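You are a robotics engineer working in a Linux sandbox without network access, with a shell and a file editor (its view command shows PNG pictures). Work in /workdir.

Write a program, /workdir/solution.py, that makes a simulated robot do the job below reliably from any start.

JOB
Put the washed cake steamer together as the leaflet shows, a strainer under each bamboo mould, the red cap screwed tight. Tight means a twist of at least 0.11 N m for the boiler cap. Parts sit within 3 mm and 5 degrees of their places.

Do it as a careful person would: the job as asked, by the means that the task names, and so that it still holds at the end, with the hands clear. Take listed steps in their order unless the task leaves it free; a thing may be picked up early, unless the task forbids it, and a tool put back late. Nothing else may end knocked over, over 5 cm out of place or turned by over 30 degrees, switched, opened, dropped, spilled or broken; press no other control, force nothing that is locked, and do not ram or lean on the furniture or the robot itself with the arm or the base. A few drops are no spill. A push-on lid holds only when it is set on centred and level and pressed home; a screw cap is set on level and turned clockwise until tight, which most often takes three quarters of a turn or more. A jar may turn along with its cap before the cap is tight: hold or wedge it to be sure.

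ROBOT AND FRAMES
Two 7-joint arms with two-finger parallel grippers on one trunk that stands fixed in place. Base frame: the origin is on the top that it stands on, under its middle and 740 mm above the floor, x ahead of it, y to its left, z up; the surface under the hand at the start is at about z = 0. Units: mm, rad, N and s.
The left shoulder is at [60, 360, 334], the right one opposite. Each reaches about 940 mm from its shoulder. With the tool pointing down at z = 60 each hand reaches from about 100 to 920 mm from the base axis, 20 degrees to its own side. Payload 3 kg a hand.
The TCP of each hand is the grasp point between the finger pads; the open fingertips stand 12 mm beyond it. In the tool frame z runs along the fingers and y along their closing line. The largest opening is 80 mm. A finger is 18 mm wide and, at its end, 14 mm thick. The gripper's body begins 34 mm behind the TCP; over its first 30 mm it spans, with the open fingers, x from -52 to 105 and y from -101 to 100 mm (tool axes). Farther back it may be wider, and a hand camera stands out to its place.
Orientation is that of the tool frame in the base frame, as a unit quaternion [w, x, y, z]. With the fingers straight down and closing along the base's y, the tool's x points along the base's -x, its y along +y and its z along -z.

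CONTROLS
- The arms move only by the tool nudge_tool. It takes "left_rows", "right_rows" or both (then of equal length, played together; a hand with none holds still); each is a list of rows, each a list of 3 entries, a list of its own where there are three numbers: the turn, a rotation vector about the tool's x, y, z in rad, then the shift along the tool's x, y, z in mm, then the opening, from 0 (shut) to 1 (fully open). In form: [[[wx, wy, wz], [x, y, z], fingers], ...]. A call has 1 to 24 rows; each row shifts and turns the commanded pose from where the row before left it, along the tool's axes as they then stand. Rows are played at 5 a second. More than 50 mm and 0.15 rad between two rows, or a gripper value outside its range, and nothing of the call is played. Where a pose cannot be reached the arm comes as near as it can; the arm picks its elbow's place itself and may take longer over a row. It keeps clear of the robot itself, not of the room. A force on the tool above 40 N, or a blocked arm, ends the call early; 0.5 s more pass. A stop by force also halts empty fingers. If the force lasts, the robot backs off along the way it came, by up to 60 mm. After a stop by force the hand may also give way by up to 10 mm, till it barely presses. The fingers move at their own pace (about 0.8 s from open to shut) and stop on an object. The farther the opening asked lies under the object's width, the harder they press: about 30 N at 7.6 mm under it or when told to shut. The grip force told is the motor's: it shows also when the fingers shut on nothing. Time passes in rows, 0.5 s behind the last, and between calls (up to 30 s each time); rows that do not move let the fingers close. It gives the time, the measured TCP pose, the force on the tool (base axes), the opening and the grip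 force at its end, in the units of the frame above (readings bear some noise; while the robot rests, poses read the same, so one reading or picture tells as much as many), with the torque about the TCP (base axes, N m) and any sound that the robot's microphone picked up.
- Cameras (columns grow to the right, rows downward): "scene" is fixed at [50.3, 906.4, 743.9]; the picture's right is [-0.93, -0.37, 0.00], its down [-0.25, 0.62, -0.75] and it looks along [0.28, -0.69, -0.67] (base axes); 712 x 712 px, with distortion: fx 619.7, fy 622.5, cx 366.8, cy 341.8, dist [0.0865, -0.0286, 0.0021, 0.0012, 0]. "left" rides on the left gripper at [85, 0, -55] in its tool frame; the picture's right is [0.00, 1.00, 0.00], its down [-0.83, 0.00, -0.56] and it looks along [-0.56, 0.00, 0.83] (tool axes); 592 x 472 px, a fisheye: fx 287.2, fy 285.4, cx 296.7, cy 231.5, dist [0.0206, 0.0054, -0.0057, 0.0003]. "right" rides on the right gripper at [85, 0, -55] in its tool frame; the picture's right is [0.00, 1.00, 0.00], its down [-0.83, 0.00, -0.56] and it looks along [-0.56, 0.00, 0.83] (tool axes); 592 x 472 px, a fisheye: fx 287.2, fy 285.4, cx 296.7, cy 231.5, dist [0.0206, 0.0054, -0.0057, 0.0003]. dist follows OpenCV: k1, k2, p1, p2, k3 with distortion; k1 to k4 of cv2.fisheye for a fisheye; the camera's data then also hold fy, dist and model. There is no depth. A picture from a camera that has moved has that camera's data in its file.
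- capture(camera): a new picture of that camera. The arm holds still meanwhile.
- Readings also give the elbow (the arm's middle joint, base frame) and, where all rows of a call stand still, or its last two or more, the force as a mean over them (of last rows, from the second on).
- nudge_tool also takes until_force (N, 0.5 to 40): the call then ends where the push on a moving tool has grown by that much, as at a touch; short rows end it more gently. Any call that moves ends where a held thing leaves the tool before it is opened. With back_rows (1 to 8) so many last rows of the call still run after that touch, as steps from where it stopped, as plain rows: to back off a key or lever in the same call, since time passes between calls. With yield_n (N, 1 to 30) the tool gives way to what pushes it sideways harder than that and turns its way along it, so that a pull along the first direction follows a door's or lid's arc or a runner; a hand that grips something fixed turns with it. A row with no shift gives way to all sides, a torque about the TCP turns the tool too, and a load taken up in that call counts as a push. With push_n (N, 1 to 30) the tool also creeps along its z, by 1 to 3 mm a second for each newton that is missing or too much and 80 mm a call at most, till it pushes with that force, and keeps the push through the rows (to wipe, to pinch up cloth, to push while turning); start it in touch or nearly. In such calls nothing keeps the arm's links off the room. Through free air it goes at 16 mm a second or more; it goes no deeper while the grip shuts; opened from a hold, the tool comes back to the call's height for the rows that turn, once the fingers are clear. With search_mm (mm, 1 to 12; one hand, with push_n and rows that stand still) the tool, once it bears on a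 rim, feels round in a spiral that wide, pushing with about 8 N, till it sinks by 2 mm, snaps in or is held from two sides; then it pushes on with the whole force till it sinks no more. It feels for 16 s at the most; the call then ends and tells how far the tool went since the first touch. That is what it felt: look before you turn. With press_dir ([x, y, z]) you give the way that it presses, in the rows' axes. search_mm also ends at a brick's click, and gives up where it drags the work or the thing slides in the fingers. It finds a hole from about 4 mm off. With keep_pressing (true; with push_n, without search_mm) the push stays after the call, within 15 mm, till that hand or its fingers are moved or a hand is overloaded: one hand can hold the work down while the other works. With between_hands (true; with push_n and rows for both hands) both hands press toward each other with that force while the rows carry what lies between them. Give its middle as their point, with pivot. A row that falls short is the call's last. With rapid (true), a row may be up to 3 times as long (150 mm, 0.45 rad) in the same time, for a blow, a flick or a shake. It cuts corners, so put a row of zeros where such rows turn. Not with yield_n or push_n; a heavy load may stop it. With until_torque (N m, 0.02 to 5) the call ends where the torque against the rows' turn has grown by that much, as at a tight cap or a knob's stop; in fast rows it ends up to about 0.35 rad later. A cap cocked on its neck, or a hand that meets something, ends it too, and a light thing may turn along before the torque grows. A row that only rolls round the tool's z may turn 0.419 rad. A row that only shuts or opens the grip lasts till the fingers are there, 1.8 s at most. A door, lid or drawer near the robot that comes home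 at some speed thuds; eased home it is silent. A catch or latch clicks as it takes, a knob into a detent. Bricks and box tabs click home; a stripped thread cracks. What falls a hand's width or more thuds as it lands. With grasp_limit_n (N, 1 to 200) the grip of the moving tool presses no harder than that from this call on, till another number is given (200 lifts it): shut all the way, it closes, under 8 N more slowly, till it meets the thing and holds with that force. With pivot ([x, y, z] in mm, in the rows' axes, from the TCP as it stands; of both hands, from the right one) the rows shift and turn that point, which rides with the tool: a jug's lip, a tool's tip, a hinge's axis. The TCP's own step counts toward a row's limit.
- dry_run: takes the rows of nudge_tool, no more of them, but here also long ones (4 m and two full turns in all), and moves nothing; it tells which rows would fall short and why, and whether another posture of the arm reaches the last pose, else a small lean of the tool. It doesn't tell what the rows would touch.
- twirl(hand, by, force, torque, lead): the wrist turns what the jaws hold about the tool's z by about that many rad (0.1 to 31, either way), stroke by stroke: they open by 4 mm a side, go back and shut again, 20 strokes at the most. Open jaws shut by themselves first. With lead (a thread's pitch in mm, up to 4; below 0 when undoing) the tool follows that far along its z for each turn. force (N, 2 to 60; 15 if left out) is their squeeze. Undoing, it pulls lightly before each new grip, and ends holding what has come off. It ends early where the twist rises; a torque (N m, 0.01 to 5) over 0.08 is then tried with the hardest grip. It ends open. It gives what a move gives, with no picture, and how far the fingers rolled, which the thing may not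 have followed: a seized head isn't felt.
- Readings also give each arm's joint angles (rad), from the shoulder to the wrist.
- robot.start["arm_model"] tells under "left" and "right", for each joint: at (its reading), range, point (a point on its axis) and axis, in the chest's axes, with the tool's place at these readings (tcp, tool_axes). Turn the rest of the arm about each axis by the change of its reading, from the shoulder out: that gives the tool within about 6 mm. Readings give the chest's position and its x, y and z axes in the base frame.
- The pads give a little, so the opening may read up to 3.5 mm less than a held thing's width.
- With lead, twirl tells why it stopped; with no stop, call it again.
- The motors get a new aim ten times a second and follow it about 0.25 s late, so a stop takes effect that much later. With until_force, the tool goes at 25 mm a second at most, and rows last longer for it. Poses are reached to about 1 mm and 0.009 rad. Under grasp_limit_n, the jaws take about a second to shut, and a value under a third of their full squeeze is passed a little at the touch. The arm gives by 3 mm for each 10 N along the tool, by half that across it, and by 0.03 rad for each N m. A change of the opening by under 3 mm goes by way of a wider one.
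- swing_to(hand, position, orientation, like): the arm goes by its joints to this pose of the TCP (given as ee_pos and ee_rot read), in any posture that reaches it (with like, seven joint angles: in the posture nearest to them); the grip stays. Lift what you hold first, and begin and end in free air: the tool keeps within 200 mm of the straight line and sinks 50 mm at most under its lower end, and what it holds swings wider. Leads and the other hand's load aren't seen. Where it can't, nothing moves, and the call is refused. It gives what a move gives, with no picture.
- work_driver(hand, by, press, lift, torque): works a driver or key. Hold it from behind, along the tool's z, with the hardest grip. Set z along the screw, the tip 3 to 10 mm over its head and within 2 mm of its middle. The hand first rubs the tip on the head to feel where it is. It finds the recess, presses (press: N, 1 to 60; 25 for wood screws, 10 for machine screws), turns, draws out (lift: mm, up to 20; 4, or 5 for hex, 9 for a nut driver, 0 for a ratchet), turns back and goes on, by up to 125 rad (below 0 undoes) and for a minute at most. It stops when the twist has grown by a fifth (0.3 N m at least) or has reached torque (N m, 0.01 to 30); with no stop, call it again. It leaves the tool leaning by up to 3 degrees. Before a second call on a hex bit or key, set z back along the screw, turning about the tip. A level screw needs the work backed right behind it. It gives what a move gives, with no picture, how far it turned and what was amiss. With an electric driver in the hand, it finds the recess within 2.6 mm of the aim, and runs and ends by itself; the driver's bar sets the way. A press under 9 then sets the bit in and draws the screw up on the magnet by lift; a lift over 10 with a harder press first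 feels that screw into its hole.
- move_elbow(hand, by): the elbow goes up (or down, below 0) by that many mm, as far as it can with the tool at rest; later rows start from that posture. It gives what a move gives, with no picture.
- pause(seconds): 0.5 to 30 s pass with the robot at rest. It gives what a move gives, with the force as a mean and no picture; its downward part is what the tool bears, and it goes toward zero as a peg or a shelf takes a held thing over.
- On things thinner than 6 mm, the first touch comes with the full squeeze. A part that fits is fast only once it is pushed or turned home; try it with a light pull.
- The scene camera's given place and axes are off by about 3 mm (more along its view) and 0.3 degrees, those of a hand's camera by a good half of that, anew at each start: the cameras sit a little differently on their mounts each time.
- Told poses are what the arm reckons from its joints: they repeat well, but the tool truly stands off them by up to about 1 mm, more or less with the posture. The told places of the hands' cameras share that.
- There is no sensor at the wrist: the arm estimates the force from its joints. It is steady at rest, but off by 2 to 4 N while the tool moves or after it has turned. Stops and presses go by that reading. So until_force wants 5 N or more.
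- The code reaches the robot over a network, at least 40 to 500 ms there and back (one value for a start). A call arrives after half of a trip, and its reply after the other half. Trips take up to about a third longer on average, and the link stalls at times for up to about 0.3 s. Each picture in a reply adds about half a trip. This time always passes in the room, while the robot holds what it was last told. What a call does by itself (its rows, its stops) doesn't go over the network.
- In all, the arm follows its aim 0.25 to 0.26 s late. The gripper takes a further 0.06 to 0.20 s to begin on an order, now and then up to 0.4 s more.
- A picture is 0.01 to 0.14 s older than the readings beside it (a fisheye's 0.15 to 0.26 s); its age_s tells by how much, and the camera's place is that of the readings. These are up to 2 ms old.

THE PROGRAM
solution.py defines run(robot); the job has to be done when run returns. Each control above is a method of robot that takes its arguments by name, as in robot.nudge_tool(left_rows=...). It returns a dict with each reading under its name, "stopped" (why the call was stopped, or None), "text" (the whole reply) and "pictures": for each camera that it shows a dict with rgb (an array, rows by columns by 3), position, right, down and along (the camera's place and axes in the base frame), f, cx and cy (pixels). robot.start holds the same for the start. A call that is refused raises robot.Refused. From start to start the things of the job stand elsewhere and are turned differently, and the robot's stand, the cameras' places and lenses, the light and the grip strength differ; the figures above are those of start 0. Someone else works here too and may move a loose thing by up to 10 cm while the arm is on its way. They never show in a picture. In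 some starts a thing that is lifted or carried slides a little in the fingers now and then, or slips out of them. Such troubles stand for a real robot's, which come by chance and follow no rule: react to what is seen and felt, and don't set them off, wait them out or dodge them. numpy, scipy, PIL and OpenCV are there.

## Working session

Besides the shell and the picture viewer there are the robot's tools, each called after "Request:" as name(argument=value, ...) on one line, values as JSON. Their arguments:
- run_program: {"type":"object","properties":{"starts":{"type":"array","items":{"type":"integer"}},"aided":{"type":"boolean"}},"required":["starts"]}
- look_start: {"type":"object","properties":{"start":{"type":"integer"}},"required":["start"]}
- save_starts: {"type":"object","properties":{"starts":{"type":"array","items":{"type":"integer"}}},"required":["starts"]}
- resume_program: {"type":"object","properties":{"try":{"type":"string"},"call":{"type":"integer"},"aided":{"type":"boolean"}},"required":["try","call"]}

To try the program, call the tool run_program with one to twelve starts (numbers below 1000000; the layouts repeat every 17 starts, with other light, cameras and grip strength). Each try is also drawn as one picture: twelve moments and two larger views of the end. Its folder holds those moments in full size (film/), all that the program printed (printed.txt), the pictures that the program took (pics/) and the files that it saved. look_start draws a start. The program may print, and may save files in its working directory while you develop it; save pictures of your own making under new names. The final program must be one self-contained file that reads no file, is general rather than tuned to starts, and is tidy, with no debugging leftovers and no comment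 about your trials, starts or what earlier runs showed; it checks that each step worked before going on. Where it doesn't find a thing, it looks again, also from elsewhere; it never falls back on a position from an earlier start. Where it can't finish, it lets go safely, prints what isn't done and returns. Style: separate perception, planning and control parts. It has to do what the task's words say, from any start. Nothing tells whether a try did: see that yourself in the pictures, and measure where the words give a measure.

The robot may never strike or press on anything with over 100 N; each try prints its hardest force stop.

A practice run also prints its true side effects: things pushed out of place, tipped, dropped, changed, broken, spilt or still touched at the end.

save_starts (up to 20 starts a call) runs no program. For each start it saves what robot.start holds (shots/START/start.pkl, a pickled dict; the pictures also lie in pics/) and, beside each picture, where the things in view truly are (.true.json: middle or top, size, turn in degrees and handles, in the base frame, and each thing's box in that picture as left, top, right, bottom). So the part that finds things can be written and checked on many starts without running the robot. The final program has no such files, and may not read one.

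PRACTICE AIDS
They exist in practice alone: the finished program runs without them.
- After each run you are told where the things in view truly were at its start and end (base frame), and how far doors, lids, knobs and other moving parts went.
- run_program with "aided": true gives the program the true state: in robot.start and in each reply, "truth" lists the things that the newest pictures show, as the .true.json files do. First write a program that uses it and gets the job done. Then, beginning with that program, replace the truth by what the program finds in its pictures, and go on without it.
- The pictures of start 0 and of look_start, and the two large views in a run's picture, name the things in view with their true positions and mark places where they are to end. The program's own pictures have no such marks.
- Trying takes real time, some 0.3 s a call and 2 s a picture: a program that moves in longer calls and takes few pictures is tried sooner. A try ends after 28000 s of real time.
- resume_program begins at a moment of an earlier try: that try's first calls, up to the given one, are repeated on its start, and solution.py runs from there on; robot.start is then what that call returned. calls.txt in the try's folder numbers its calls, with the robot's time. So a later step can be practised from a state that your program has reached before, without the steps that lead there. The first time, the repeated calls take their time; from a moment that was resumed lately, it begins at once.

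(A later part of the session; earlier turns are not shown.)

```bash
cd /workdir && cat src/00_head.py src/05_things.py src/35_job.py
```

```text
"""Assembles the putu cake steamer: cap, nozzle plate, four strainers, four bamboo moulds.

Units are mm, rad and N, in the robot's base frame. The file has four parts: geometry,
perception (what stands where), planning (postures and paths that touch nothing) and
control (moving, gripping, checking).
"""
import itertools
from dataclasses import dataclass, field, replace
from functools import cache, cached_property

import cv2
import numpy as np
from scipy import ndimage
from scipy.sparse.csgraph import dijkstra
from scipy.spatial.distance import cdist
from scipy.spatial.transform import Rotation

# ======================================================================================
# Geometry
# ======================================================================================

AHEAD, RIGHT, UP = np.array([(1.0, 0.0, 0.0), (0.0, -1.0, 0.0), (0.0, 0.0, 1.0)])
OTHER = {"left": "right", "right": "left"}


def wrap(angle, period=2 * np.pi):
    return (angle + period / 2) % period - period / 2


def unit(vector):
    return vector / (np.linalg.norm(vector, axis=-1, keepdims=True) + 1e-12)


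def turn(rotation_vector):
    return Rotation.from_rotvec(rotation_vector).as_matrix()


def turn_z(angle):
    return turn(angle * UP)


def aligned(axis):
    """The least turn that takes z to the given direction."""
    across = np.cross(UP, unit(axis))
    return turn(unit(across) * np.arctan2(np.linalg.norm(across), unit(axis)[2]))


def pose(position=(0, 0, 0), rotation=np.eye(3)):
    T = np.eye(4)
    T[:3, :3], T[:3, 3] = rotation, position
    return T


def invert(T):
    inverse = np.zeros_like(T)
    inverse[..., :3, :3] = np.swapaxes(T[..., :3, :3], -1, -2)
    inverse[..., :3, 3] = -np.einsum("...ji,...j->...i", T[..., :3, :3], T[..., :3, 3])
    inverse[..., 3, 3] = 1
    return inverse


def carry(T, points):
    """Points given in the frame T (or in each of many frames), in T's parent frame."""
    return np.asarray(points, float) @ np.swapaxes(T[..., :3, :3], -1, -2) + T[..., None, :3, 3]


def shifted(T, offset):
    moved = np.array(T)
    moved[..., :3, 3] += offset
    return moved


def heading(T):
    return np.arctan2(T[1, 0], T[0, 0])


def lean(T):
    """Angle between the frame's z and the vertical."""
    return np.arccos(np.clip(T[2, 2], -1, 1))


def downward(yaw, pitch=0.0):
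    """Tool orientation with the fingers down and closing level; a positive pitch raises the camera."""
    return turn_z(yaw) @ np.diag([-1.0, 1.0, -1.0]) @ turn([0, pitch, 0])


def between(start, end, count):
    """Poses along the straight way from start to end, without the start."""
    spin = Rotation.from_matrix(start[:3, :3].T @ end[:3, :3]).as_rotvec()
    return [pose(start[:3, 3] + s * (end[:3, 3] - start[:3, 3]), start[:3, :3] @ turn(s * spin))
            for s in np.arange(1, count + 1) / count]


def separation(a, b):
    """Distance and angle between two poses."""
    return np.linalg.norm(a[:3, 3] - b[:3, 3]), Rotation.from_matrix(a[:3, :3].T @ b[:3, :3]).magnitude()


class Solid:
    """A box (half its length and width) or a cylinder (a radius) between two heights of a frame."""

    def __init__(self, frame, half, bottom, top, at=(0, 0)):
        self.rotation = frame[:3, :3]
        self.centre = carry(frame, [at[0], at[1], (bottom + top) / 2])[0]
        self.round = np.ndim(half) == 0
        self.half = np.append(half, (top - bottom) / 2)
        self.extent = np.abs(self.rotation) @ np.append(np.ones(2) * half, self.half[-1])

    def distance(self, points):
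        p = np.abs((points - self.centre) @ self.rotation)
        beyond = (np.stack([np.hypot(p[:, 0], p[:, 1]), p[:, 2]], 1) if self.round else p) - self.half
        return np.linalg.norm(np.maximum(beyond, 0), axis=1) + np.minimum(beyond.max(1), 0)

    def blocks(self, points, eye):
        """Whether it stands between the points and the eye."""
        ways, to_centre = unit(eye - points), self.centre - points
        along, size = (to_centre * ways).sum(1), np.linalg.norm(self.extent)
        near = np.flatnonzero(np.linalg.norm(to_centre - np.maximum(along, 0)[:, None] * ways, axis=1) < size)
        reach = np.clip(along[near, None] + size * np.linspace(-1, 1, 25), 4, np.linalg.norm(eye - points[near], axis=1)[:, None])
        probes = points[near, None] + reach[..., None] * ways[near, None]
        blocked = np.zeros(len(points), bool)
        blocked[near] = (self.distance(probes.reshape(-1, 3)).reshape(reach.shape) < 0.5).any(1)
        return blocked



# ======================================================================================
# The things of the job. Each frame has its origin in the middle of the thing's foot.
# ======================================================================================

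@dataclass(frozen=True)
class Kind:
    name: str
    radius: float     # where the fingers take it
    height: float
    grip: float       # height of the TCP over its foot
    overlap: float    # how far it goes down over what holds it


CAP = Kind("cap", 18.5, 18.0, 16.0, 5.0)
PLATE = Kind("nozzle plate", 14.0, 44.0, 35.0, 10.0)
STRAINER = Kind("strainer", 16.0, 19.0, 17.0, 15.0)
MOULD = Kind("mould", 22.5, 75.0, 55.0, 19.0)

BOILER_HALF, BOILER_RIM = np.array([134.8, 79.8]), 95.0     # x points from the middle to the neck
DECK_EDGE = 62.5
NECK, NECK_RADIUS, NECK_BORE = np.array([100.0, 0.0, 113.2]), 13.2, 9.9
CAP_SEAT, CAP_BORE = np.array([100.0, 0.0, 108.5]), 13.5
THREAD_PITCH = 2.5
PLATE_SEAT = np.array([-35.0, 0.0, 86.5])
PLATE_HALF, PLATE_FACE = np.array([99.9, 80.8]), 10.8
NOZZLES = np.array([(x, y, 26.5) for x in (-58, 58) for y in (-42, 42)])
NOZZLE_RADIUS, NOZZLE_FOOT = 11.7, 13.0
TRAY_HALF, TRAY_FLOOR, TRAY_RIM = np.array([180.0, 160.0]), 4.0, 14.0
LEAFLET_HALF_WIDTH, LEAFLET_LENGTH, LEAFLET_LEAN = 211.0, 304.0, np.radians(30)   # origin under its front edge
COUNTS = {PLATE: 1, MOULD: 4, CAP: 1, STRAINER: 4}


@dataclass(eq=False)
class Thing:
    kind: Kind
    pose: np.ndarray
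    fitted: bool = False
    tumbled: bool = False       # whether either of its ends may be the top

    @property
    def middle(self):
        return self.pose[:3, 3] + self.pose[:3, 2] * self.kind.height / 2

    @property
    def quarters(self):
        """0 if it is upright, 1 if it lies on its side, 2 if it is upside down."""
        return round(lean(self.pose) / (np.pi / 2))


def tipped(kind, angle):
    """The pose of a round thing that is tipped about y by an angle and rests on the origin, its middle over it."""
    rotation = turn([0, angle, 0])
    height = abs(np.cos(angle)) * kind.height / 2 + abs(np.sin(angle)) * kind.radius
    return pose(height * UP - rotation[:, 2] * kind.height / 2, rotation)


def settled(thing, ground):
    """The pose in which a thing comes to rest on level ground."""
    axis = thing.pose[:3, 2]
    direction = np.arctan2(axis[1], axis[0]) if thing.quarters == 1 else heading(thing.pose)
    return pose([*thing.middle[:2], ground], turn_z(direction)) @ tipped(thing.kind, thing.quarters * np.pi / 2)


def end_for_end(thing):
    return thing.pose @ pose(thing.kind.height * UP, turn([np.pi, 0, 0]))


def foot_toward(thing, point):
    """A round thing's pose, with the end that is nearer to a point taken as its foot."""
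    return end_for_end(thing) if (point - thing.middle) @ thing.pose[:3, 2] > 0 else thing.pose


def solids_of(thing):
    if thing.kind is not PLATE:
        return [Solid(thing.pose, thing.kind.radius, 0, thing.kind.height)]
    return ([Solid(thing.pose, PLATE_HALF, 0, PLATE_FACE), Solid(thing.pose, PLATE.radius, 0, PLATE.height)]
            + [Solid(thing.pose, NOZZLE_RADIUS, 0, nozzle[2], nozzle) for nozzle in NOZZLES])


def mast_solids(camera):
    """The stand between the arms. Its pole leans back, and toward the fixed camera where it carries that."""
    foot = np.array([0.0, 0.0, 107.0])
    tips = [np.array([-170.0, 0.0, 900.0])]
    if np.hypot(*camera[:2]) < 350:
        tips.append(camera - [130, 0, 150])
    solids = [Solid(pose(), 49, 0, 68), Solid(pose(), 32, 68, 88), Solid(pose(), (97, 25), 87, 108, (-24, 0)),
              Solid(pose(camera), 70, -70, 70)]
    for tip in tips:
        pole = pose(foot, aligned(tip - foot))
        solids += [Solid(pole, 22, 0, 150), Solid(pole, 40, 150, 400), Solid(pole, 65, 400, 1000)]
    return solids


def wall_at(direction, distance):
    """The frame of a wall that stands across a level direction: on its foot, with x into it."""
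    return pose(direction * distance, turn_z(np.arctan2(direction[1], direction[0])))


def wall_beyond(direction, balls):
    """The nearest that a wall could be, given some balls that are known to be free."""
    return wall_at(direction, (balls[:, :3] @ direction + balls[:, 3]).max() + 25)


@dataclass
class Scene:
    """What is known of the room. Its things are those whose places are known."""
    fixed_camera: np.ndarray
    shoulders: list
    boiler: np.ndarray = None
    leaflet: np.ndarray = None
    trays: list = field(default_factory=list)
    walls: list = field(default_factory=list)      # the one to the right and the one ahead
    things: list = field(default_factory=list)
    surveyed: bool = False
    disturbed: bool = False                        # whether something may have fallen over

    def loose(self, kind):
        return [thing for thing in self.things if thing.kind is kind and not thing.fitted]

    def missing(self, kind):
        return COUNTS[kind] - sum(thing.kind is kind for thing in self.things)

    def on_boiler(self, point):
        return self.boiler is not None and (np.abs(carry(invert(self.boiler), point)[0, :2]) < BOILER_HALF).all()

    def ground(self, point):
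        """Height of the table, the tray or the boiler's top at a point."""
        if self.on_boiler(point):
            return PLATE_SEAT[2] + PLATE_FACE
        on_tray = any((np.abs(carry(invert(tray), point)[0, :2]) < TRAY_HALF).all() for tray in self.trays)
        return TRAY_FLOOR if on_tray else 0.0

    def move_boiler(self, to):
        for thing in self.things:
            if thing.fitted:
                thing.pose = to @ invert(self.boiler) @ thing.pose
        self.boiler = to

    def fixtures(self):
        solids = mast_solids(self.fixed_camera)
        if self.leaflet is not None:
            sheet = self.leaflet @ pose(rotation=turn([0, LEAFLET_LEAN, 0]))
            solids.append(Solid(sheet, (60, LEAFLET_HALF_WIDTH + 4), 0, LEAFLET_LENGTH + 6, (57, 0)))
        return solids

    def boiler_solids(self):
        return [Solid(self.boiler, BOILER_HALF, 0, BOILER_RIM), Solid(self.boiler, NECK_RADIUS, 0, NECK[2], NECK)]

    def thing_solids(self, *without):
        return [solid for thing in self.things if thing not in without for solid in solids_of(thing)]


HAND_CAMERA = np.array([85.0, 0.0, -55.0])
FULL_OPENING = 80.0
FINGER_BALLS = 16


def hand_balls(width):
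    """Balls (x, y, z, radius) that cover the gripper, in the tool frame; the fingers come last."""
    balls = [(x, y, -44, 10) for x in (-10.5, 10.5) for y in np.linspace(-91, 91, 14)]
    balls += [(0, y, -62, 22) for y in np.linspace(-80, 80, 9)]
    balls += [(0, y, -86, 31 - abs(y) / 10) for y in np.linspace(-78, 78, 7)]
    balls += [(0, y, -108, 16) for y in (-88, -60, 60, 88)]
    balls += [(-46, y, z, 7) for y in (-10, 10) for z in (-50, -59, -68, -77)] + [(-34, y, -51, 7) for y in (-10, 10)]
    balls += [(x, y, z, 8.5) for x, z in ((86, -64), (96, -57), (103, -67), (93, -74)) for y in (-6, 6)]
    balls += [(72, 0, -76, 7), (58, 0, -82, 7), (44, 0, -88, 7)]
    for side in (-1, 1):
        y = width / 2
        balls += [(x, side * (y + 7), z, 7) for x in (-2.5, 2.5) for z in (5, -2)]
        balls += [(0, side * (y + out), z, 10.5) for out, z in ((10, -10), (14, -17), (17, -23), (17, -30))]
    return np.array(balls, float)




# ======================================================================================
# Control: the job
# ======================================================================================

TIGHT = 0.22            # N m, twice what the cap needs
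MOST_TROUBLES = 25
MOST_SETBACKS = 6       # troubles in a row with no thing fitted between them


@dataclass(eq=False)
class Step:
    kind: Kind
    support: "Step" = None      # the step whose thing this one's goes on
    nozzle: np.ndarray = None
    thing: Thing = None


def misfit(thing, seat):
    """Why a thing does not sit on its seat; None if it does. Once it is down and level, the seat centres it."""
    offset = thing.pose[:3, 3] - seat[:3, 3]
    aside, tilt = (6, 1.8) if thing.kind is PLATE else (4.5, 4.5)
    if offset[2] > 2.7 or np.hypot(*offset[:2]) > aside or np.degrees(lean(thing.pose)) > tilt:
        return (f"the {thing.kind.name} sits {offset[2]:.0f} mm high, {np.hypot(*offset[:2]):.0f} mm aside "
                f"and leans by {np.degrees(lean(thing.pose)):.0f} degrees")
    return None


class Job:
    def __init__(self, robot):
        self.robot = robot
        self.hands = {side: Hand(robot, side) for side in OTHER}
        arms = {side: hand.arm for side, hand in self.hands.items()}
        pictures = robot.start["pictures"]
        self.scene = Scene(np.array(pictures["scene"]["position"], float), [arm.shoulder for arm in arms.values()])
        self.sight, self.planner = Sight(self.scene), Planner(self.scene, arms)
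        resting = bulk(arms["right"], self.planner.rest["right"])
        standing = np.vstack([resting, *(bulk(hand.arm, hand.posture) for hand in self.hands.values())])
        self.scene.walls = [wall_beyond(RIGHT, resting), wall_beyond(AHEAD, standing)]
        self.first_shots = [hand.shot(pictures[side]) for side, hand in self.hands.items()]
        self.cap, self.plate = Step(CAP), Step(PLATE)
        strainers = [Step(STRAINER, self.plate, nozzle) for nozzle in NOZZLES]
        self.steps = [self.cap, self.plate, *strainers, *(Step(MOULD, step, step.nozzle) for step in strainers)]
        self.cap_tight = False
        self.unreached = []         # arms and postures that did not work for a grip
        self.lost = None            # the thing that last went missing, as it was last known
        self.plate_spots = []       # where the plate was taken from

    # ---- getting about

    @property
    def postures(self):
        return {side: hand.posture for side, hand in self.hands.items()}

    def travel(self, hand, goal):
        """Swings an arm to a posture through free air. False if there is no way."""
        hand.back_out()
        margins = TRAVEL
        for _ in range(5):
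            if hand.stands_in(goal):
                return True
            load, grasp = (hand.load, hand.grasp) if hand.load else (None, None)
            space = self.planner.space(hand.side, hand.width, margins, load, grasp, self.hands[OTHER[hand.side]].posture)
            level = load and lean(load.pose) < 0.3
            way = find_way(space, hand.posture, goal, self.planner.rng, grasp[2, :3] if level else None,
< truncated lines 366-434 >
...walls[0][1, 3] + 150, 650, 190)))
        for point in [around, around + (60, 0), *sorted(grid, key=lambda point: np.linalg.norm(point - around))]:
            if not any(scene.missing(kind) for kind in COUNTS):
                break
            height = scene.ground(np.append(point, 0)) + 270
            seen = self.views_over(point, height) or self.views_over(np.clip(point, (200, -500), (430, 600)), 360)
            if seen:
                views = views[-3:] + seen
                self.check_seats(seen)
                self.sight.take_stock(views, seen[0].position[:2] - 260, seen[0].position[:2] + 260)
        for thing in scene.loose(MOULD):
            if thing not in known and thing.quarters == 1 and self.lost:
                thing.pose = foot_toward(thing, self.lost.middle - 100 * self.lost.pose[:3, 2])

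    def check_seats(self, views):
        """Enters the missing things that have come down on a free seat."""
        for step in self.steps:
            if step.thing is None and (step.support is None or step.support.thing) and self.scene.missing(step.kind):
                thing = self.sight.find_on_seat(views, step.kind, self.seat(step))
                if thing and not misfit(thing, self.seat(step)):
                    thing.fitted, step.thing = True, thing

    def lose(self, thing):
        self.scene.things.remove(thing)
        self.lost = thing
        for step in self.steps:
            if step.thing is thing:
                step.thing = None

    def expect(self, views, thing, play=None):
        if not self.sight.locate(views, thing, play):
            self.scene.disturbed |= self.scene.on_boiler(thing.middle) or thing.quarters > 0
            self.lose(thing)
            raise Trouble(f"the {thing.kind.name} is no longer where it was")

    def measure_boiler(self, **choices):
        """Looks at the boiler from two opposite sides, so that the camera's errors cancel. Gives the views."""
        plate = self.plate.thing
        for first in (np.pi / 2, 0, np.pi / 4):
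            views = [view for yaw in (first, first - np.pi)
                     for view in self.views_over(self.scene.boiler[:3, 3], 310, yaws=[yaw], **choices)]
            if views and (plate and self.sight.locate_plate(views, plate) or self.sight.locate_boiler(views)):
                return views
        raise Trouble("the boiler is not to be seen")

    # ---- picking and placing

    def seat(self, step):
        """Where a step's thing belongs, by what is known."""
        if step.nozzle is None:
            return self.scene.boiler @ pose(CAP_SEAT if step.kind is CAP else PLATE_SEAT)
        return pose(carry(self.plate.thing.pose, [*step.nozzle[:2], NOZZLE_FOOT])[0])

    def take(self, thing, seat):
        """Grips a thing so that it can be set on that seat, and lifts it. Gives the hand; None if there is no grip."""
        for _ in range(7):
            way, planned = self.planner.pick(thing, seat, self.postures, self.unreached), thing.pose
            if way is None:
                return None
            hand, width = self.hands[way.side], opening_for(thing.kind, way.grip.grasp)
            hand.back_out()
            hand.set_fingers(width)
            if not self.go(way.side, way.posture):
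                self.unreached.append((way.side, way.posture))
                continue
            views = [self.look(hand)]
            self.expect(views, thing)
            self.sight.take_stock(views, thing.middle[:2] - 150, thing.middle[:2] + 150)
            moved = (thing.pose - planned)[:3, 3]
            _, above, down = shifted(way.poses, moved)
            if np.linalg.norm(moved) > 15:
                continue
            if not self.planner.can_follow(way.side, hand.posture, [above, down], width, thing) or not hand.reaches([above, down]):
                self.unreached += [(way.side, way.posture)] * int(np.linalg.norm(moved) < 1.5)
                continue
            rise, planned = (above - down)[:3, 3], thing.pose
            top = max(solid.centre[2] + solid.extent[2] for solid in solids_of(thing))
            hand.enter(above)
            hand.enter(shifted(down, rise * min((top + 24 - down[2, 3]) / rise[2], 1)))
            self.expect([self.look(hand)], thing)
            moved = (thing.pose - planned)[:3, 3]
            if np.linalg.norm(moved) > 4:
                continue
            if hand.move(shifted(down, moved), 4, until_force=10):
                self.unreached.append((way.side, way.posture))
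                raise Trouble(f"the hand met something on its way down to the {thing.kind.name}")
            hand.grip(thing, way.grip)
            hand.back_out(10)
            return hand
        raise Trouble(f"the hand does not get to the {thing.kind.name}")

    def bring(self, hand, seats):
        """Carries the load to where its way down to one of some seats begins.

        Gives that seat, the load's pose on it and the height of the way down.
        """
        self.look(hand)
        for seat in seats:
            for way in self.planner.place(hand.side, hand.load, hand.grasp, seat, hand.posture, hand.stance)[:12:3]:
                on_seat = invert(seat) @ way.poses[2] @ invert(hand.grasp)
                if self.go(hand.side, way.posture):
                    return seat, on_seat, way.poses[1, 2, 3] - way.poses[2, 2, 3]
        raise Trouble(f"no way to bring the {hand.load.kind.name} to its place")

    def release(self, hand):
        """Lets go, draws the hand back and gives two views of what it has left."""
        hand.let_go()
        hand.move(shifted(hand.aim, (hand.way_out.pop()[2, 3] - hand.aim[2, 3]) * UP))
        views = [self.look(hand)]
        hand.back_out()
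        return views + [self.look(hand)]

    def set_down(self, hand, spots):
        """Stands the load on one of some free spots."""
        thing = hand.load
        spot, on_spot, height = self.bring(hand, spots)
        self.look(hand)
        hand.enter(shifted(spot @ on_spot @ hand.grasp, height * UP))
        hand.enter(shifted(spot @ on_spot @ hand.grasp, -4 * UP), 3, until_force=6)
        views = self.release(hand)
        thing.pose = settled(thing, spot[2, 3])
        self.expect(views, thing, spread(5, 0.8, 0.02, 0.08))

    def spots_for(self, thing, away_from=None):
        return self.plate_spots[:1] if thing.kind is PLATE else list(self.planner.free_spots(thing, away_from))

    def put_aside(self, thing, away_from=None):
        """Moves a thing to a free spot, a quarter turn nearer to upright if it has fallen. False if it cannot be gripped."""
        for spot in self.spots_for(thing, away_from):
            hand = self.take(thing, spot)
            if hand:
                self.set_down(hand, [spot])
                return True
        return False

    def fit_on(self, hand, step):
        """Sets the load on its seat, aiming by what the hand's camera shows of both, and checks how it sits."""
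        thing, views = hand.load, []
        seat, on_seat, height = self.bring(hand, [self.seat(step)])

        def over_seat(rise):
            """The tool's pose that holds the load over the seat, after another look at both."""
            nonlocal seat
            views.append(self.look(hand))
            if step.kind is not PLATE:
                seat = self.sight.locate_seat(views[-3:], thing, seat, step.support and step.support.thing)
                if seat is None:
                    raise Trouble(f"the seat for the {thing.kind.name} is not where it was")
            return shifted(seat @ on_seat @ hand.grasp, rise * UP)

        hand.enter(over_seat(height))
        hand.enter(over_seat(thing.kind.overlap + 10), 4, until_force=10)
        for last_try in (False, False, True):
            hand.move(over_seat(thing.kind.overlap + 4), 4, until_force=10)
            hand.move(shifted(seat @ on_seat @ hand.grasp, -5 * UP), 2.5, until_force=6)
            if thing.pose[2, 3] - seat[2, 3] < (5 if step.kind is PLATE else 3):
                break
            if last_try:
                hand.feel_in()
            else:
                hand.move(shifted(hand.aim, (seat[2, 3] + thing.kind.overlap + 10 - thing.pose[2, 3]) * UP), 4)
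        self.expect(self.release(hand), thing, spread(1.5, 2.5, 0.03, 0.02))
        fault = misfit(thing, seat)
        if fault:
            raise Trouble(fault)
        thing.fitted, step.thing = True, thing
        self.unreached = []

    def screw(self):
        """Turns the cap till it is tight, and checks that it has gone down its thread. A cocked one is undone again."""
        cap = self.cap.thing
        way, planned = self.planner.screwing(cap, self.postures), cap.pose
        if way is None:
            raise Trouble("no hand gets to the cap to screw it")
        hand = self.hands[way.side]
        hand.back_out()
        hand.set_fingers(opening_for(CAP))
        if not self.go(way.side, way.posture):
            raise Trouble("no hand gets to the cap to screw it")
        self.expect([self.look(hand)], cap)
        hand.enter(shifted(way.poses[1], (cap.pose - planned)[:3, 3]))
        self.expect([self.look(hand)], cap)
        if hand.enter(shifted(way.poses[2], (cap.pose - planned)[:3, 3]), 4, until_force=10):
            raise Trouble("the hand met something on its way down to the cap")
        turned_by, tight = 0.0, False
        while not tight and turned_by < 45:
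            rolled, stopped = hand.twirl(6.0, TIGHT)
            turned_by, tight = turned_by + max(rolled, 0.5), stopped and rolled < 0.15
        cocked = tight and turned_by < 5 and cap.pose[2, 3] > CAP_SEAT[2] - 3
        if cocked:
            hand.twirl(-turned_by - 2, 1.0)
        cap.pose = pose([*cap.pose[:2, 3], hand.pose[2, 3] - CAP.grip])
        hand.set_fingers(opening_for(CAP))
        hand.move(shifted(hand.aim, (hand.way_out[-1][2, 3] - hand.aim[2, 3]) * UP))
        hand.way_out = []
        self.expect([self.look(hand)], cap, spread(1.5, 2, 0.03))
        if cocked:
            cap.fitted, self.cap.thing = False, None
        if cocked or not tight or cap.pose[2, 3] > CAP_SEAT[2] - 3:
            raise Trouble("the cap has not screwed down tight")
        self.cap_tight = True

    def do(self, step):
        """Fits one thing, or first does what stands in the way of that."""
        scene = self.scene
        things = sorted(scene.loose(step.kind), key=lambda thing: (not scene.on_boiler(thing.middle), -thing.quarters, -thing.pose[0, 3]))
        if not things:
            raise Trouble(f"no {step.kind.name} is to be found")
        for thing in things:
            if thing.quarters or (thing.kind is PLATE and scene.on_boiler(thing.middle)):
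                if self.put_aside(thing):
                    return
                continue
            if thing.kind is PLATE:
                way = self.planner.pick(thing, self.seat(step), self.postures, self.unreached)
                self.measure_boiler(sides=[way.side] if way else list(OTHER))
                self.plate_spots.append(settled(thing, scene.ground(thing.middle)))
            hand = self.take(thing, self.seat(step))
            if hand:
                return self.fit_on(hand, step)
        for thing in things:
            for seat in self.spots_for(thing)[:1] if thing.quarters else [self.seat(step)]:
                other = self.planner.hindrance(thing, seat, self.postures)
                if other and self.put_aside(other, thing):
                    return
        self.unreached = []
        raise Trouble(f"no way to grip the {step.kind.name}")

    # ---- the whole

    def free_hands(self):
        """Brings the hands into free air, and sets down what they hold."""
        for hand in self.hands.values():
            if hand.has_lost_load():
                self.lose(hand.load)
                self.scene.disturbed, hand.load = True, None
            if hand.load is None and hand.way_out:
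                hand.set_fingers(np.clip(hand.width + 12, 50, FULL_OPENING))
            hand.back_out()
            if hand.load:
                self.set_down(hand, self.spots_for(hand.load))

    def recover(self):
        """Frees the hands, makes sure of the boiler if the trouble was there, and finds what has gone missing."""
        at_boiler = any(self.scene.on_boiler(hand.pose[:3, 3]) and hand.way_out for hand in self.hands.values())
        self.free_hands()
        if self.scene.surveyed:
            if at_boiler:
                self.measure_boiler()
            self.search()

    def inspect(self):
        """Looks at the finished steamer, and takes back the steps whose things do not sit right."""
        views = self.measure_boiler()
        for step in self.steps:
            if step.kind is MOULD:
                self.expect(views, step.thing, spread(2, 2, 0.03))
                fault = misfit(step.thing, self.seat(step))
                if fault:
                    step.thing.fitted, step.thing = False, None
                    raise Trouble(fault)

    def work(self):
        if not self.scene.surveyed:
            self.survey()
            self.search()
        for step in self.steps:
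            for _ in range(8):
                if step.thing is None:
                    self.do(step)
            if step.thing is None:
                raise Trouble(f"the way to the {step.kind.name} does not come clear")
            if not self.cap_tight:
                self.screw()
        self.inspect()

    def attempt(self, *actions):
        """Carries out some actions, and tells whether they all went well."""
        try:
            for action in actions:
                action()
            return True
        except (Trouble, self.robot.Refused) as trouble:
            print("Trouble:", trouble)
            return False

    def put_down_anywhere(self):
        """The last resort: lowers what a hand still holds till it touches, and leaves it there."""
        for hand in self.hands.values():
            if hand.load:
                hand.enter(shifted(hand.aim, -hand.load.pose[2, 3] * UP), 4, until_force=6)
                hand.let_go()

    def undone(self):
        return ([step.kind.name + " not fitted" for step in self.steps if step.thing is None]
                + ["cap not tight"] * (not self.cap_tight))

    def run(self):
        done, history = self.attempt(self.work), []
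        while not done and len(history) < MOST_TROUBLES:
            history.append(len(self.undone()))
            if len(history) > MOST_SETBACKS and min(history[-MOST_SETBACKS:]) >= history[-MOST_SETBACKS - 1]:
                break
            done = self.attempt(self.recover, self.work)
        if not self.attempt(self.free_hands):
            self.attempt(self.put_down_anywhere)
        for hand in self.hands.values():
            self.attempt(lambda: self.rest(hand))
        print("The steamer is put together." if done else "Not done: " + ", ".join(self.undone() or ["the last check"]))


def run(robot):
    Job(robot).run()
```

```bash
cd /workdir && sed -n 55,135p src/35_job.py; cat src/16_sight.py
```

```text
    def travel(self, hand, goal):
        """Swings an arm to a posture through free air. False if there is no way."""
        hand.back_out()
        margins = TRAVEL
        for _ in range(5):
            if hand.stands_in(goal):
                return True
            load, grasp = (hand.load, hand.grasp) if hand.load else (None, None)
            space = self.planner.space(hand.side, hand.width, margins, load, grasp, self.hands[OTHER[hand.side]].posture)
            level = load and lean(load.pose) < 0.3
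            way = find_way(space, hand.posture, goal, self.planner.rng, grasp[2, :3] if level else None,
                           0.35 if level and load.kind is PLATE else 0.7)
            if way is None:
                return False
            try:
                for posture in way:
                    hand.swing(posture)
                    if not hand.stands_in(posture):
                        break
                else:
                    return True
            except self.robot.Refused:
                margins = replace(margins, robot=margins.robot + 20)
        return False

    def rest(self, hand):
        if not self.travel(hand, self.planner.rest[hand.side]):
            raise Trouble(f"the {hand.side} arm finds no way to rest")

    def go(self, side, posture):
        """Brings one arm to a posture, with the other one at rest."""
        self.rest(self.hands[OTHER[side]])
        return self.travel(self.hands[side], posture)

    # ---- looking

    def look(self, hand):
        """A new view from a hand, which also shows how its load now sits in the fingers."""
        view = self.sight.view(hand.shot())
        if hand.load:
            hand.grasp = self.sight.in_hand(view, hand.load.kind, hand.grasp)
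            hand.load.pose = hand.pose @ invert(hand.grasp)
        return view

    def shots_over(self, point, height, **choices):
        """One shot from above a point, or none if no camera gets there."""
        for side, posture in self.planner.lookouts(point, height, self.postures, **choices)[:4]:
            if self.go(side, posture):
                return [self.hands[side].shot()]
        return []

    def views_over(self, point, height, **choices):
        return [self.sight.view(shot) for shot in self.shots_over(point, height, **choices)]

    def survey(self):
        """Looks over the whole table, row by row till the furniture is known."""
        scene, shots = self.scene, list(self.first_shots)
        for hand in self.hands.values():
            hand.move(shifted(hand.pose, 70 * UP * (hand.pose[2, 3] < 450)))
        for x, yaws in ((310, [np.pi / 2, -np.pi / 2]), (390, [0]), (230, [0])):
            for y in (560, 340, 120, -100, -300):
                shots += self.shots_over([x, y], 360, sides=["left" if y > 0 else "right"], yaws=yaws)
            for side in self.hands:
                self.sight.calibrate(side, [shot for shot in shots if shot.side == side][:5])
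            views = [self.sight.view(shot) for shot in shots]
            self.sight.survey(views, View(self.robot.start["pictures"]["scene"]))
            if scene.leaflet is not None and len(scene.trays) == 2:
                break
        if scene.leaflet is None:
            raise Trouble("the boiler and the leaflet are not both to be seen")
        if scene.walls[0][1, 3] < -560:
            views += self.views_over([310, scene.walls[0][1, 3] + 210], 360)
        self.sight.take_stock(views, TABLE[0], (scene.leaflet[0, 3] + 120, TABLE[1, 1]))
        scene.surveyed = True

    def search(self):
        """Looks for missing things, first where one was last seen and then farther and farther from there."""
        scene, views, known = self.scene, [], list(self.scene.things)
        around = scene.boiler[:2, 3] if self.lost is None else self.lost.middle[:2]
        grid = list(itertools.product((140, 300, 460), np.arange(scene.walls[0][1, 3] + 150, 650, 190)))


# ======================================================================================
# Perception: keeping the scene up to date
# ======================================================================================

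TABLE = np.array([(-90.0, -860.0), (880.0, 720.0)])     # the corners of what is surveyed
FOUND, STILL_THERE = 0.52, 0.4      # the scores of a thing that is new, and of one where it is expected


@dataclass
class Shot:
    """A hand camera's picture, with the state of the hand."""
    side: str
    picture: dict
    tool: np.ndarray
    width: float
    load: list


def spins(degrees, at=np.eye(4)):
    return [pose(rotation=turn_z(angle)) @ at for angle in np.radians(degrees)]


def stances(kind, fallen):
    """Sets of poses in which a thing can rest on the origin, leaving open which end is which."""
    if kind is PLATE:
        return [spins(range(0, 180, 4))]
    return [[pose()], spins(range(0, 180, 10), tipped(kind, np.pi / 2))][:1 + fallen]


def nearest_views(views, point, count=2):
    return sorted((view for view in views if view.sees(point[None])[0]),
                  key=lambda view: np.linalg.norm(view.position - point))[:count]


def fit_thing(views, kind, starts, play, hiders=(), frame=None):
    """Fits a thing. A round one keeps the spin of the first start, whichever way its holes are turned."""
    turns = spins(range(0, 60, 10) if kind is STRAINER else [0])
    play = np.append(play[:5], max(play[5], 0.05)) if kind is STRAINER else play
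    match = fit(views, SHAPES[kind], [start @ spin for start in starts for spin in turns], play, hiders, frame)
    if kind is not PLATE:
        match.pose = pose(match.pose[:3, 3], starts[0][:3, :3] @ aligned(match.pose[:3, 2] @ starts[0][:3, :3]))
    return match


def right_way_round(views, thing, play, hiders):
    """The pose of a cap or strainer, turned end for end if a view shows that it has been taken the wrong way round."""
    for view in reversed(views):
        facing = Thing(thing.kind, foot_toward(thing, 2 * thing.middle - view.position))
        if top_shows(thing.kind, carry(invert(facing.pose), view.position)[0]):
            match = fit_thing([view], thing.kind, [facing.pose], play, hiders)
            if match.in_view > 0.6:
                mouth = judge([view], lambda eye: ring(CAP_BORE, CAP.height), match.pose).edges
                return end_for_end(facing) if (mouth > 0.2 if thing.kind is CAP else match.colours < 0.3) else facing.pose
    return thing.pose


class Sight:
    def __init__(self, scene):
        self.scene = scene
        self.cameras = {side: Camera() for side in OTHER}

    def view(self, shot):
        return View(shot.picture, self.cameras[shot.side], shot.tool, shot.width, shot.load)

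    def calibrate(self, side, shots):
        """Learns a hand camera's true place from the wide open fingers, and its colour cast from all that is pale."""
        views = [View(shot.picture) for shot in shots]
        for view, shot in zip(views, shots):
            view.position, view.axes = carry(invert(shot.tool), view.position)[0], view.axes @ shot.tool[:3, :3]
        pads = fit(views, pads_shape, [pose()], spread(1.6, 1.6), tries=2000)
        logs = np.vstack([view.logs()[::4, ::4].reshape(-1, 3) for view in views])
        casts = logs - logs.mean(1, keepdims=True)
        pale = (np.linalg.norm(casts, axis=1) < 0.25) & (logs.mean(1) > 4.6) & (logs.max(1) < 5.5)
        self.cameras[side] = Camera(-pads.pose[:3, 3] * (pads.score > FOUND), np.exp(-np.median(casts[pale], 0)))

    def hiders(self, *without):
        """The solids that may stand before what is looked at."""
        scene = self.scene
        feet = [Solid(pose(shoulder * [1, 1, 0]), 68, 0, shoulder[2]) for shoulder in scene.shoulders]
        boiler = [] if scene.boiler is None else [Solid(scene.boiler, BOILER_HALF - 4, 0, BOILER_RIM - 4)]
        return feet + boiler + scene.fixtures() + scene.thing_solids(*without)

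    # ---- the furniture

    def survey(self, views, overview):
        """Finds the walls, the boiler, the leaflet and the trays, as far as the views show them."""
        scene, top = self.scene, TopView(views, *TABLE)
        right = TopView(views, (150, TABLE[0, 1]), (600, -420)).wall(RIGHT)
        right = scene.walls[0] if right is None else right
        front = TopView(views, (620, right[1, 3] + 30), (TABLE[1, 0], right[1, 3] + 260)).wall(AHEAD)
        scene.walls = [right, scene.walls[1] if front is None else front]
        scene.boiler = scene.leaflet = None
        boiler = fit(views, open_boiler_shape, top.proposals(boiler_shape, spins(range(0, 360, 4)), 3, 10), spread(2, spin=0.02))
        if boiler.score < FOUND:
            return
        scene.boiler = pose(boiler.pose[:3, 3] * [1, 1, 0], boiler.pose[:3, :3])
        ahead = TopView(views, (boiler.pose[0, 3] + 160, TABLE[0, 1]), TABLE[1])
        starts = [shifted(start, (0, aside, 0)) for aside in (0, -150, 150)
                  for start in ahead.proposals(leaflet_shape, spins(range(-21, 22, 3)), 6, 30)]
        leaflet = fit([*views, overview], leaflet_shape, starts, spread((4, 40), spin=0.02), self.hiders(), tries=2000)
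        if leaflet.score < 0.62:
            return
        scene.leaflet = leaflet.pose
        trays = [fit(views, tray_shape, [start], spread(2, spin=0.02), self.hiders())
                 for start in top.proposals(tray_shape, spins(range(-90, 90, 3)), 4, 100)]
        trays = [tray for tray in trays if not scene.on_boiler(tray.pose[:3, 3]) and tray.score > FOUND]
        scene.trays = [pose(tray.pose[:3, 3] * [1, 1, 0], tray.pose[:3, :3]) for tray in trays[:2]]

    def locate_boiler(self, views):
        """Measures the boiler near its last place, or else wherever it is now. Tells whether it has."""
        scene = self.scene
        hiders = scene.thing_solids()
        match = fit(views, boiler_shape, [scene.boiler], spread(2.5, 0.7, spin=0.015), hiders, tries=2000)
        if match.score < 0.45:
            top = TopView(views, scene.boiler[:2, 3] - 300, scene.boiler[:2, 3] + 300)
            starts = top.proposals(boiler_shape, spins(range(-40, 41, 4), pose(rotation=scene.boiler[:3, :3])), 3, 10)
            match = fit(views, boiler_shape, starts, spread(2, spin=0.02))
        if match.score > 0.45:
            scene.move_boiler(pose(match.pose[:3, 3] * [1, 1, 0], match.pose[:3, :3]))
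        return match.score > 0.45

    # ---- the loose things

    def take_stock(self, views, low, high):
        """Enters what stands between two corners and is not yet known. One too many of a kind has been moved."""
        scene, top = self.scene, TopView(views, low, high)
        for kind in COUNTS:
            if not scene.missing(kind) and not scene.loose(kind):
                continue
            fallen = scene.disturbed and scene.missing(kind) > 0
            matches = [match for poses in stances(kind, fallen) for match in self.strangers(views, top, kind, poses, fallen)]
            for match in sorted(matches, key=lambda match: -match.score):
                thing = Thing(kind, match.pose, tumbled=fallen and kind in (CAP, STRAINER))
                if self.is_vacant(thing) and (scene.missing(kind) or self.forget_absent(views, thing)):
                    scene.things.append(thing)

    def strangers(self, views, top, kind, poses, fallen):
        """Good matches for a kind of thing, in one of some stances, at vacant places."""
        scene, hiders = self.scene, self.hiders()
        play = spread(2.5, 2.5, 0.06, 0.08) if fallen else spread(2, 1, 0.015, 0.05)
        for level in (2, BOILER_RIM + 2)[:1 + fallen]:
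            for start in top.proposals(SHAPES[kind], [shifted(at, level * UP) for at in poses], 2 if kind is PLATE else 30, 12):
                ground = scene.ground(start[:3, 3])
                thing = Thing(kind, shifted(start, (ground - level) * UP))
                if abs(ground - level) < 10 and self.is_vacant(thing):
                    near = nearest_views(views, thing.middle)
                    match = fit_thing(near, kind, [thing.pose], play, hiders)
                    if fallen and kind in (CAP, STRAINER) and match.edges > STILL_THERE:
                        thing.pose = right_way_round(near[::-1], Thing(kind, match.pose), play / 2, hiders)
                        match = fit_thing(near, kind, [thing.pose], play / 2, hiders)
                    if match.score > FOUND and match.in_view > 0.55:
                        yield match

    def is_vacant(self, thing):
        """Whether nothing that is known stands in a thing's place."""
        solids = self.hiders() + self.scene.boiler_solids()
        return min(solid.distance(thing.middle[None])[0] for solid in solids) > min(thing.kind.radius - 3, thing.kind.height / 2 - 4)

    def forget_absent(self, views, newcomer):
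        """Forgets the nearest loose thing like a newcomer that the views do not show at its place. Tells whether there was one."""
        for thing in sorted(self.scene.loose(newcomer.kind), key=lambda thing: np.linalg.norm(thing.middle - newcomer.middle)):
            if np.linalg.norm(thing.middle - newcomer.middle) < 220 and not self.locate(nearest_views(views, thing.middle), thing):
                self.scene.things.remove(thing)
                return True
        return False

    def locate(self, views, thing, play=None, least=STILL_THERE):
        """Measures a thing near its last place. Tells whether it is still there."""
        if play is None:
            tilt = 0.02 if thing.kind is PLATE or lean(thing.pose) > 0.05 else 0.004
            play = spread(2.2, 0.8, tilt, 0.03 * (thing.kind is PLATE or thing.quarters == 1))
        hiders = self.hiders(thing)
        start = right_way_round(views, thing, play, hiders) if thing.tumbled else thing.pose
        match = fit_thing(views, thing.kind, [start], play, hiders)
        if match.score > least:
            thing.pose = match.pose
        return match.score > least

    def find_on_seat(self, views, kind, seat):
        """Enters and gives a thing that is found on or just over a seat, where none is known; None if there is none."""
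        thing = Thing(kind, shifted(seat, 3 * UP))
        if any(np.linalg.norm(other.middle - thing.middle) < 20 for other in self.scene.things if other.kind is kind):
            return None
        if not self.locate(views, thing, spread(2, 3, 0.06, 0.02), 0.6):
            return None
        self.scene.things.append(thing)
        return thing

    def locate_plate(self, views, plate):
        """Measures the fitted plate, and with it the boiler. Tells whether it has."""
        seen = Thing(PLATE, plate.pose)
        match = fit_thing(views, PLATE, [seen.pose], spread(2.5, 0.8, 0.004, 0.015), self.scene.thing_solids(plate))
        if match.score > STILL_THERE:
            seen.pose = match.pose
            self.scene.move_boiler(settled(seen, 0) @ invert(settled(plate, 0)) @ self.scene.boiler)
        return match.score > STILL_THERE

    def in_hand(self, view, kind, grasp):
        """The tool's pose in the frame of the thing that it holds, which may have slid down in the fingers."""
        at = view.tool @ invert(grasp)
        across = view.tool[:3, 1]
        ahead = unit(np.cross(across, UP))
        frame = pose(view.tool[:3, 3], np.column_stack([ahead, across, np.cross(ahead, across)]))
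        view.load, spin = [], 0.03 * (kind is PLATE)
        kept = fit_thing([view], kind, [at], spread((1, 0.5), 0.8, (0.008, 0.012), spin), frame=frame)
        slides = [shifted(at, -way * UP) for way in np.arange(2, min(kind.height, 32), 6)]
        slid = fit_thing([view], kind, slides, spread((2.5, 0.5), 2, (0.015, 0.07), 4 * spin), frame=frame)
        match = slid if slid.edges > kept.edges + 0.04 else kept
        at = match.pose if match.score > STILL_THERE else at
        view.load = solids_of(Thing(kind, at))
        return invert(at) @ view.tool

    def locate_seat(self, views, thing, guess, support):
        """The seat for a held thing, measured on the neck, nozzle or strainer that it goes over; None if that is not there."""
        kind, hiders = thing.kind, self.scene.thing_solids(thing, support)
        if kind is MOULD:
            match, rise = fit_thing(views, STRAINER, [guess], spread(2.5, 0.7, 0.01), hiders), 0
        else:
            shape, rise = (neck_shape, CAP_SEAT[2]) if kind is CAP else (nozzle_shape, NOZZLE_FOOT)
            match = fit(views, shape, [shifted(guess, -rise * UP)], spread(3, 0.7), hiders, tries=2000)
        return pose(match.pose[:3, 3] + rise * UP, guess[:3, :3]) if match.score > STILL_THERE else None
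```

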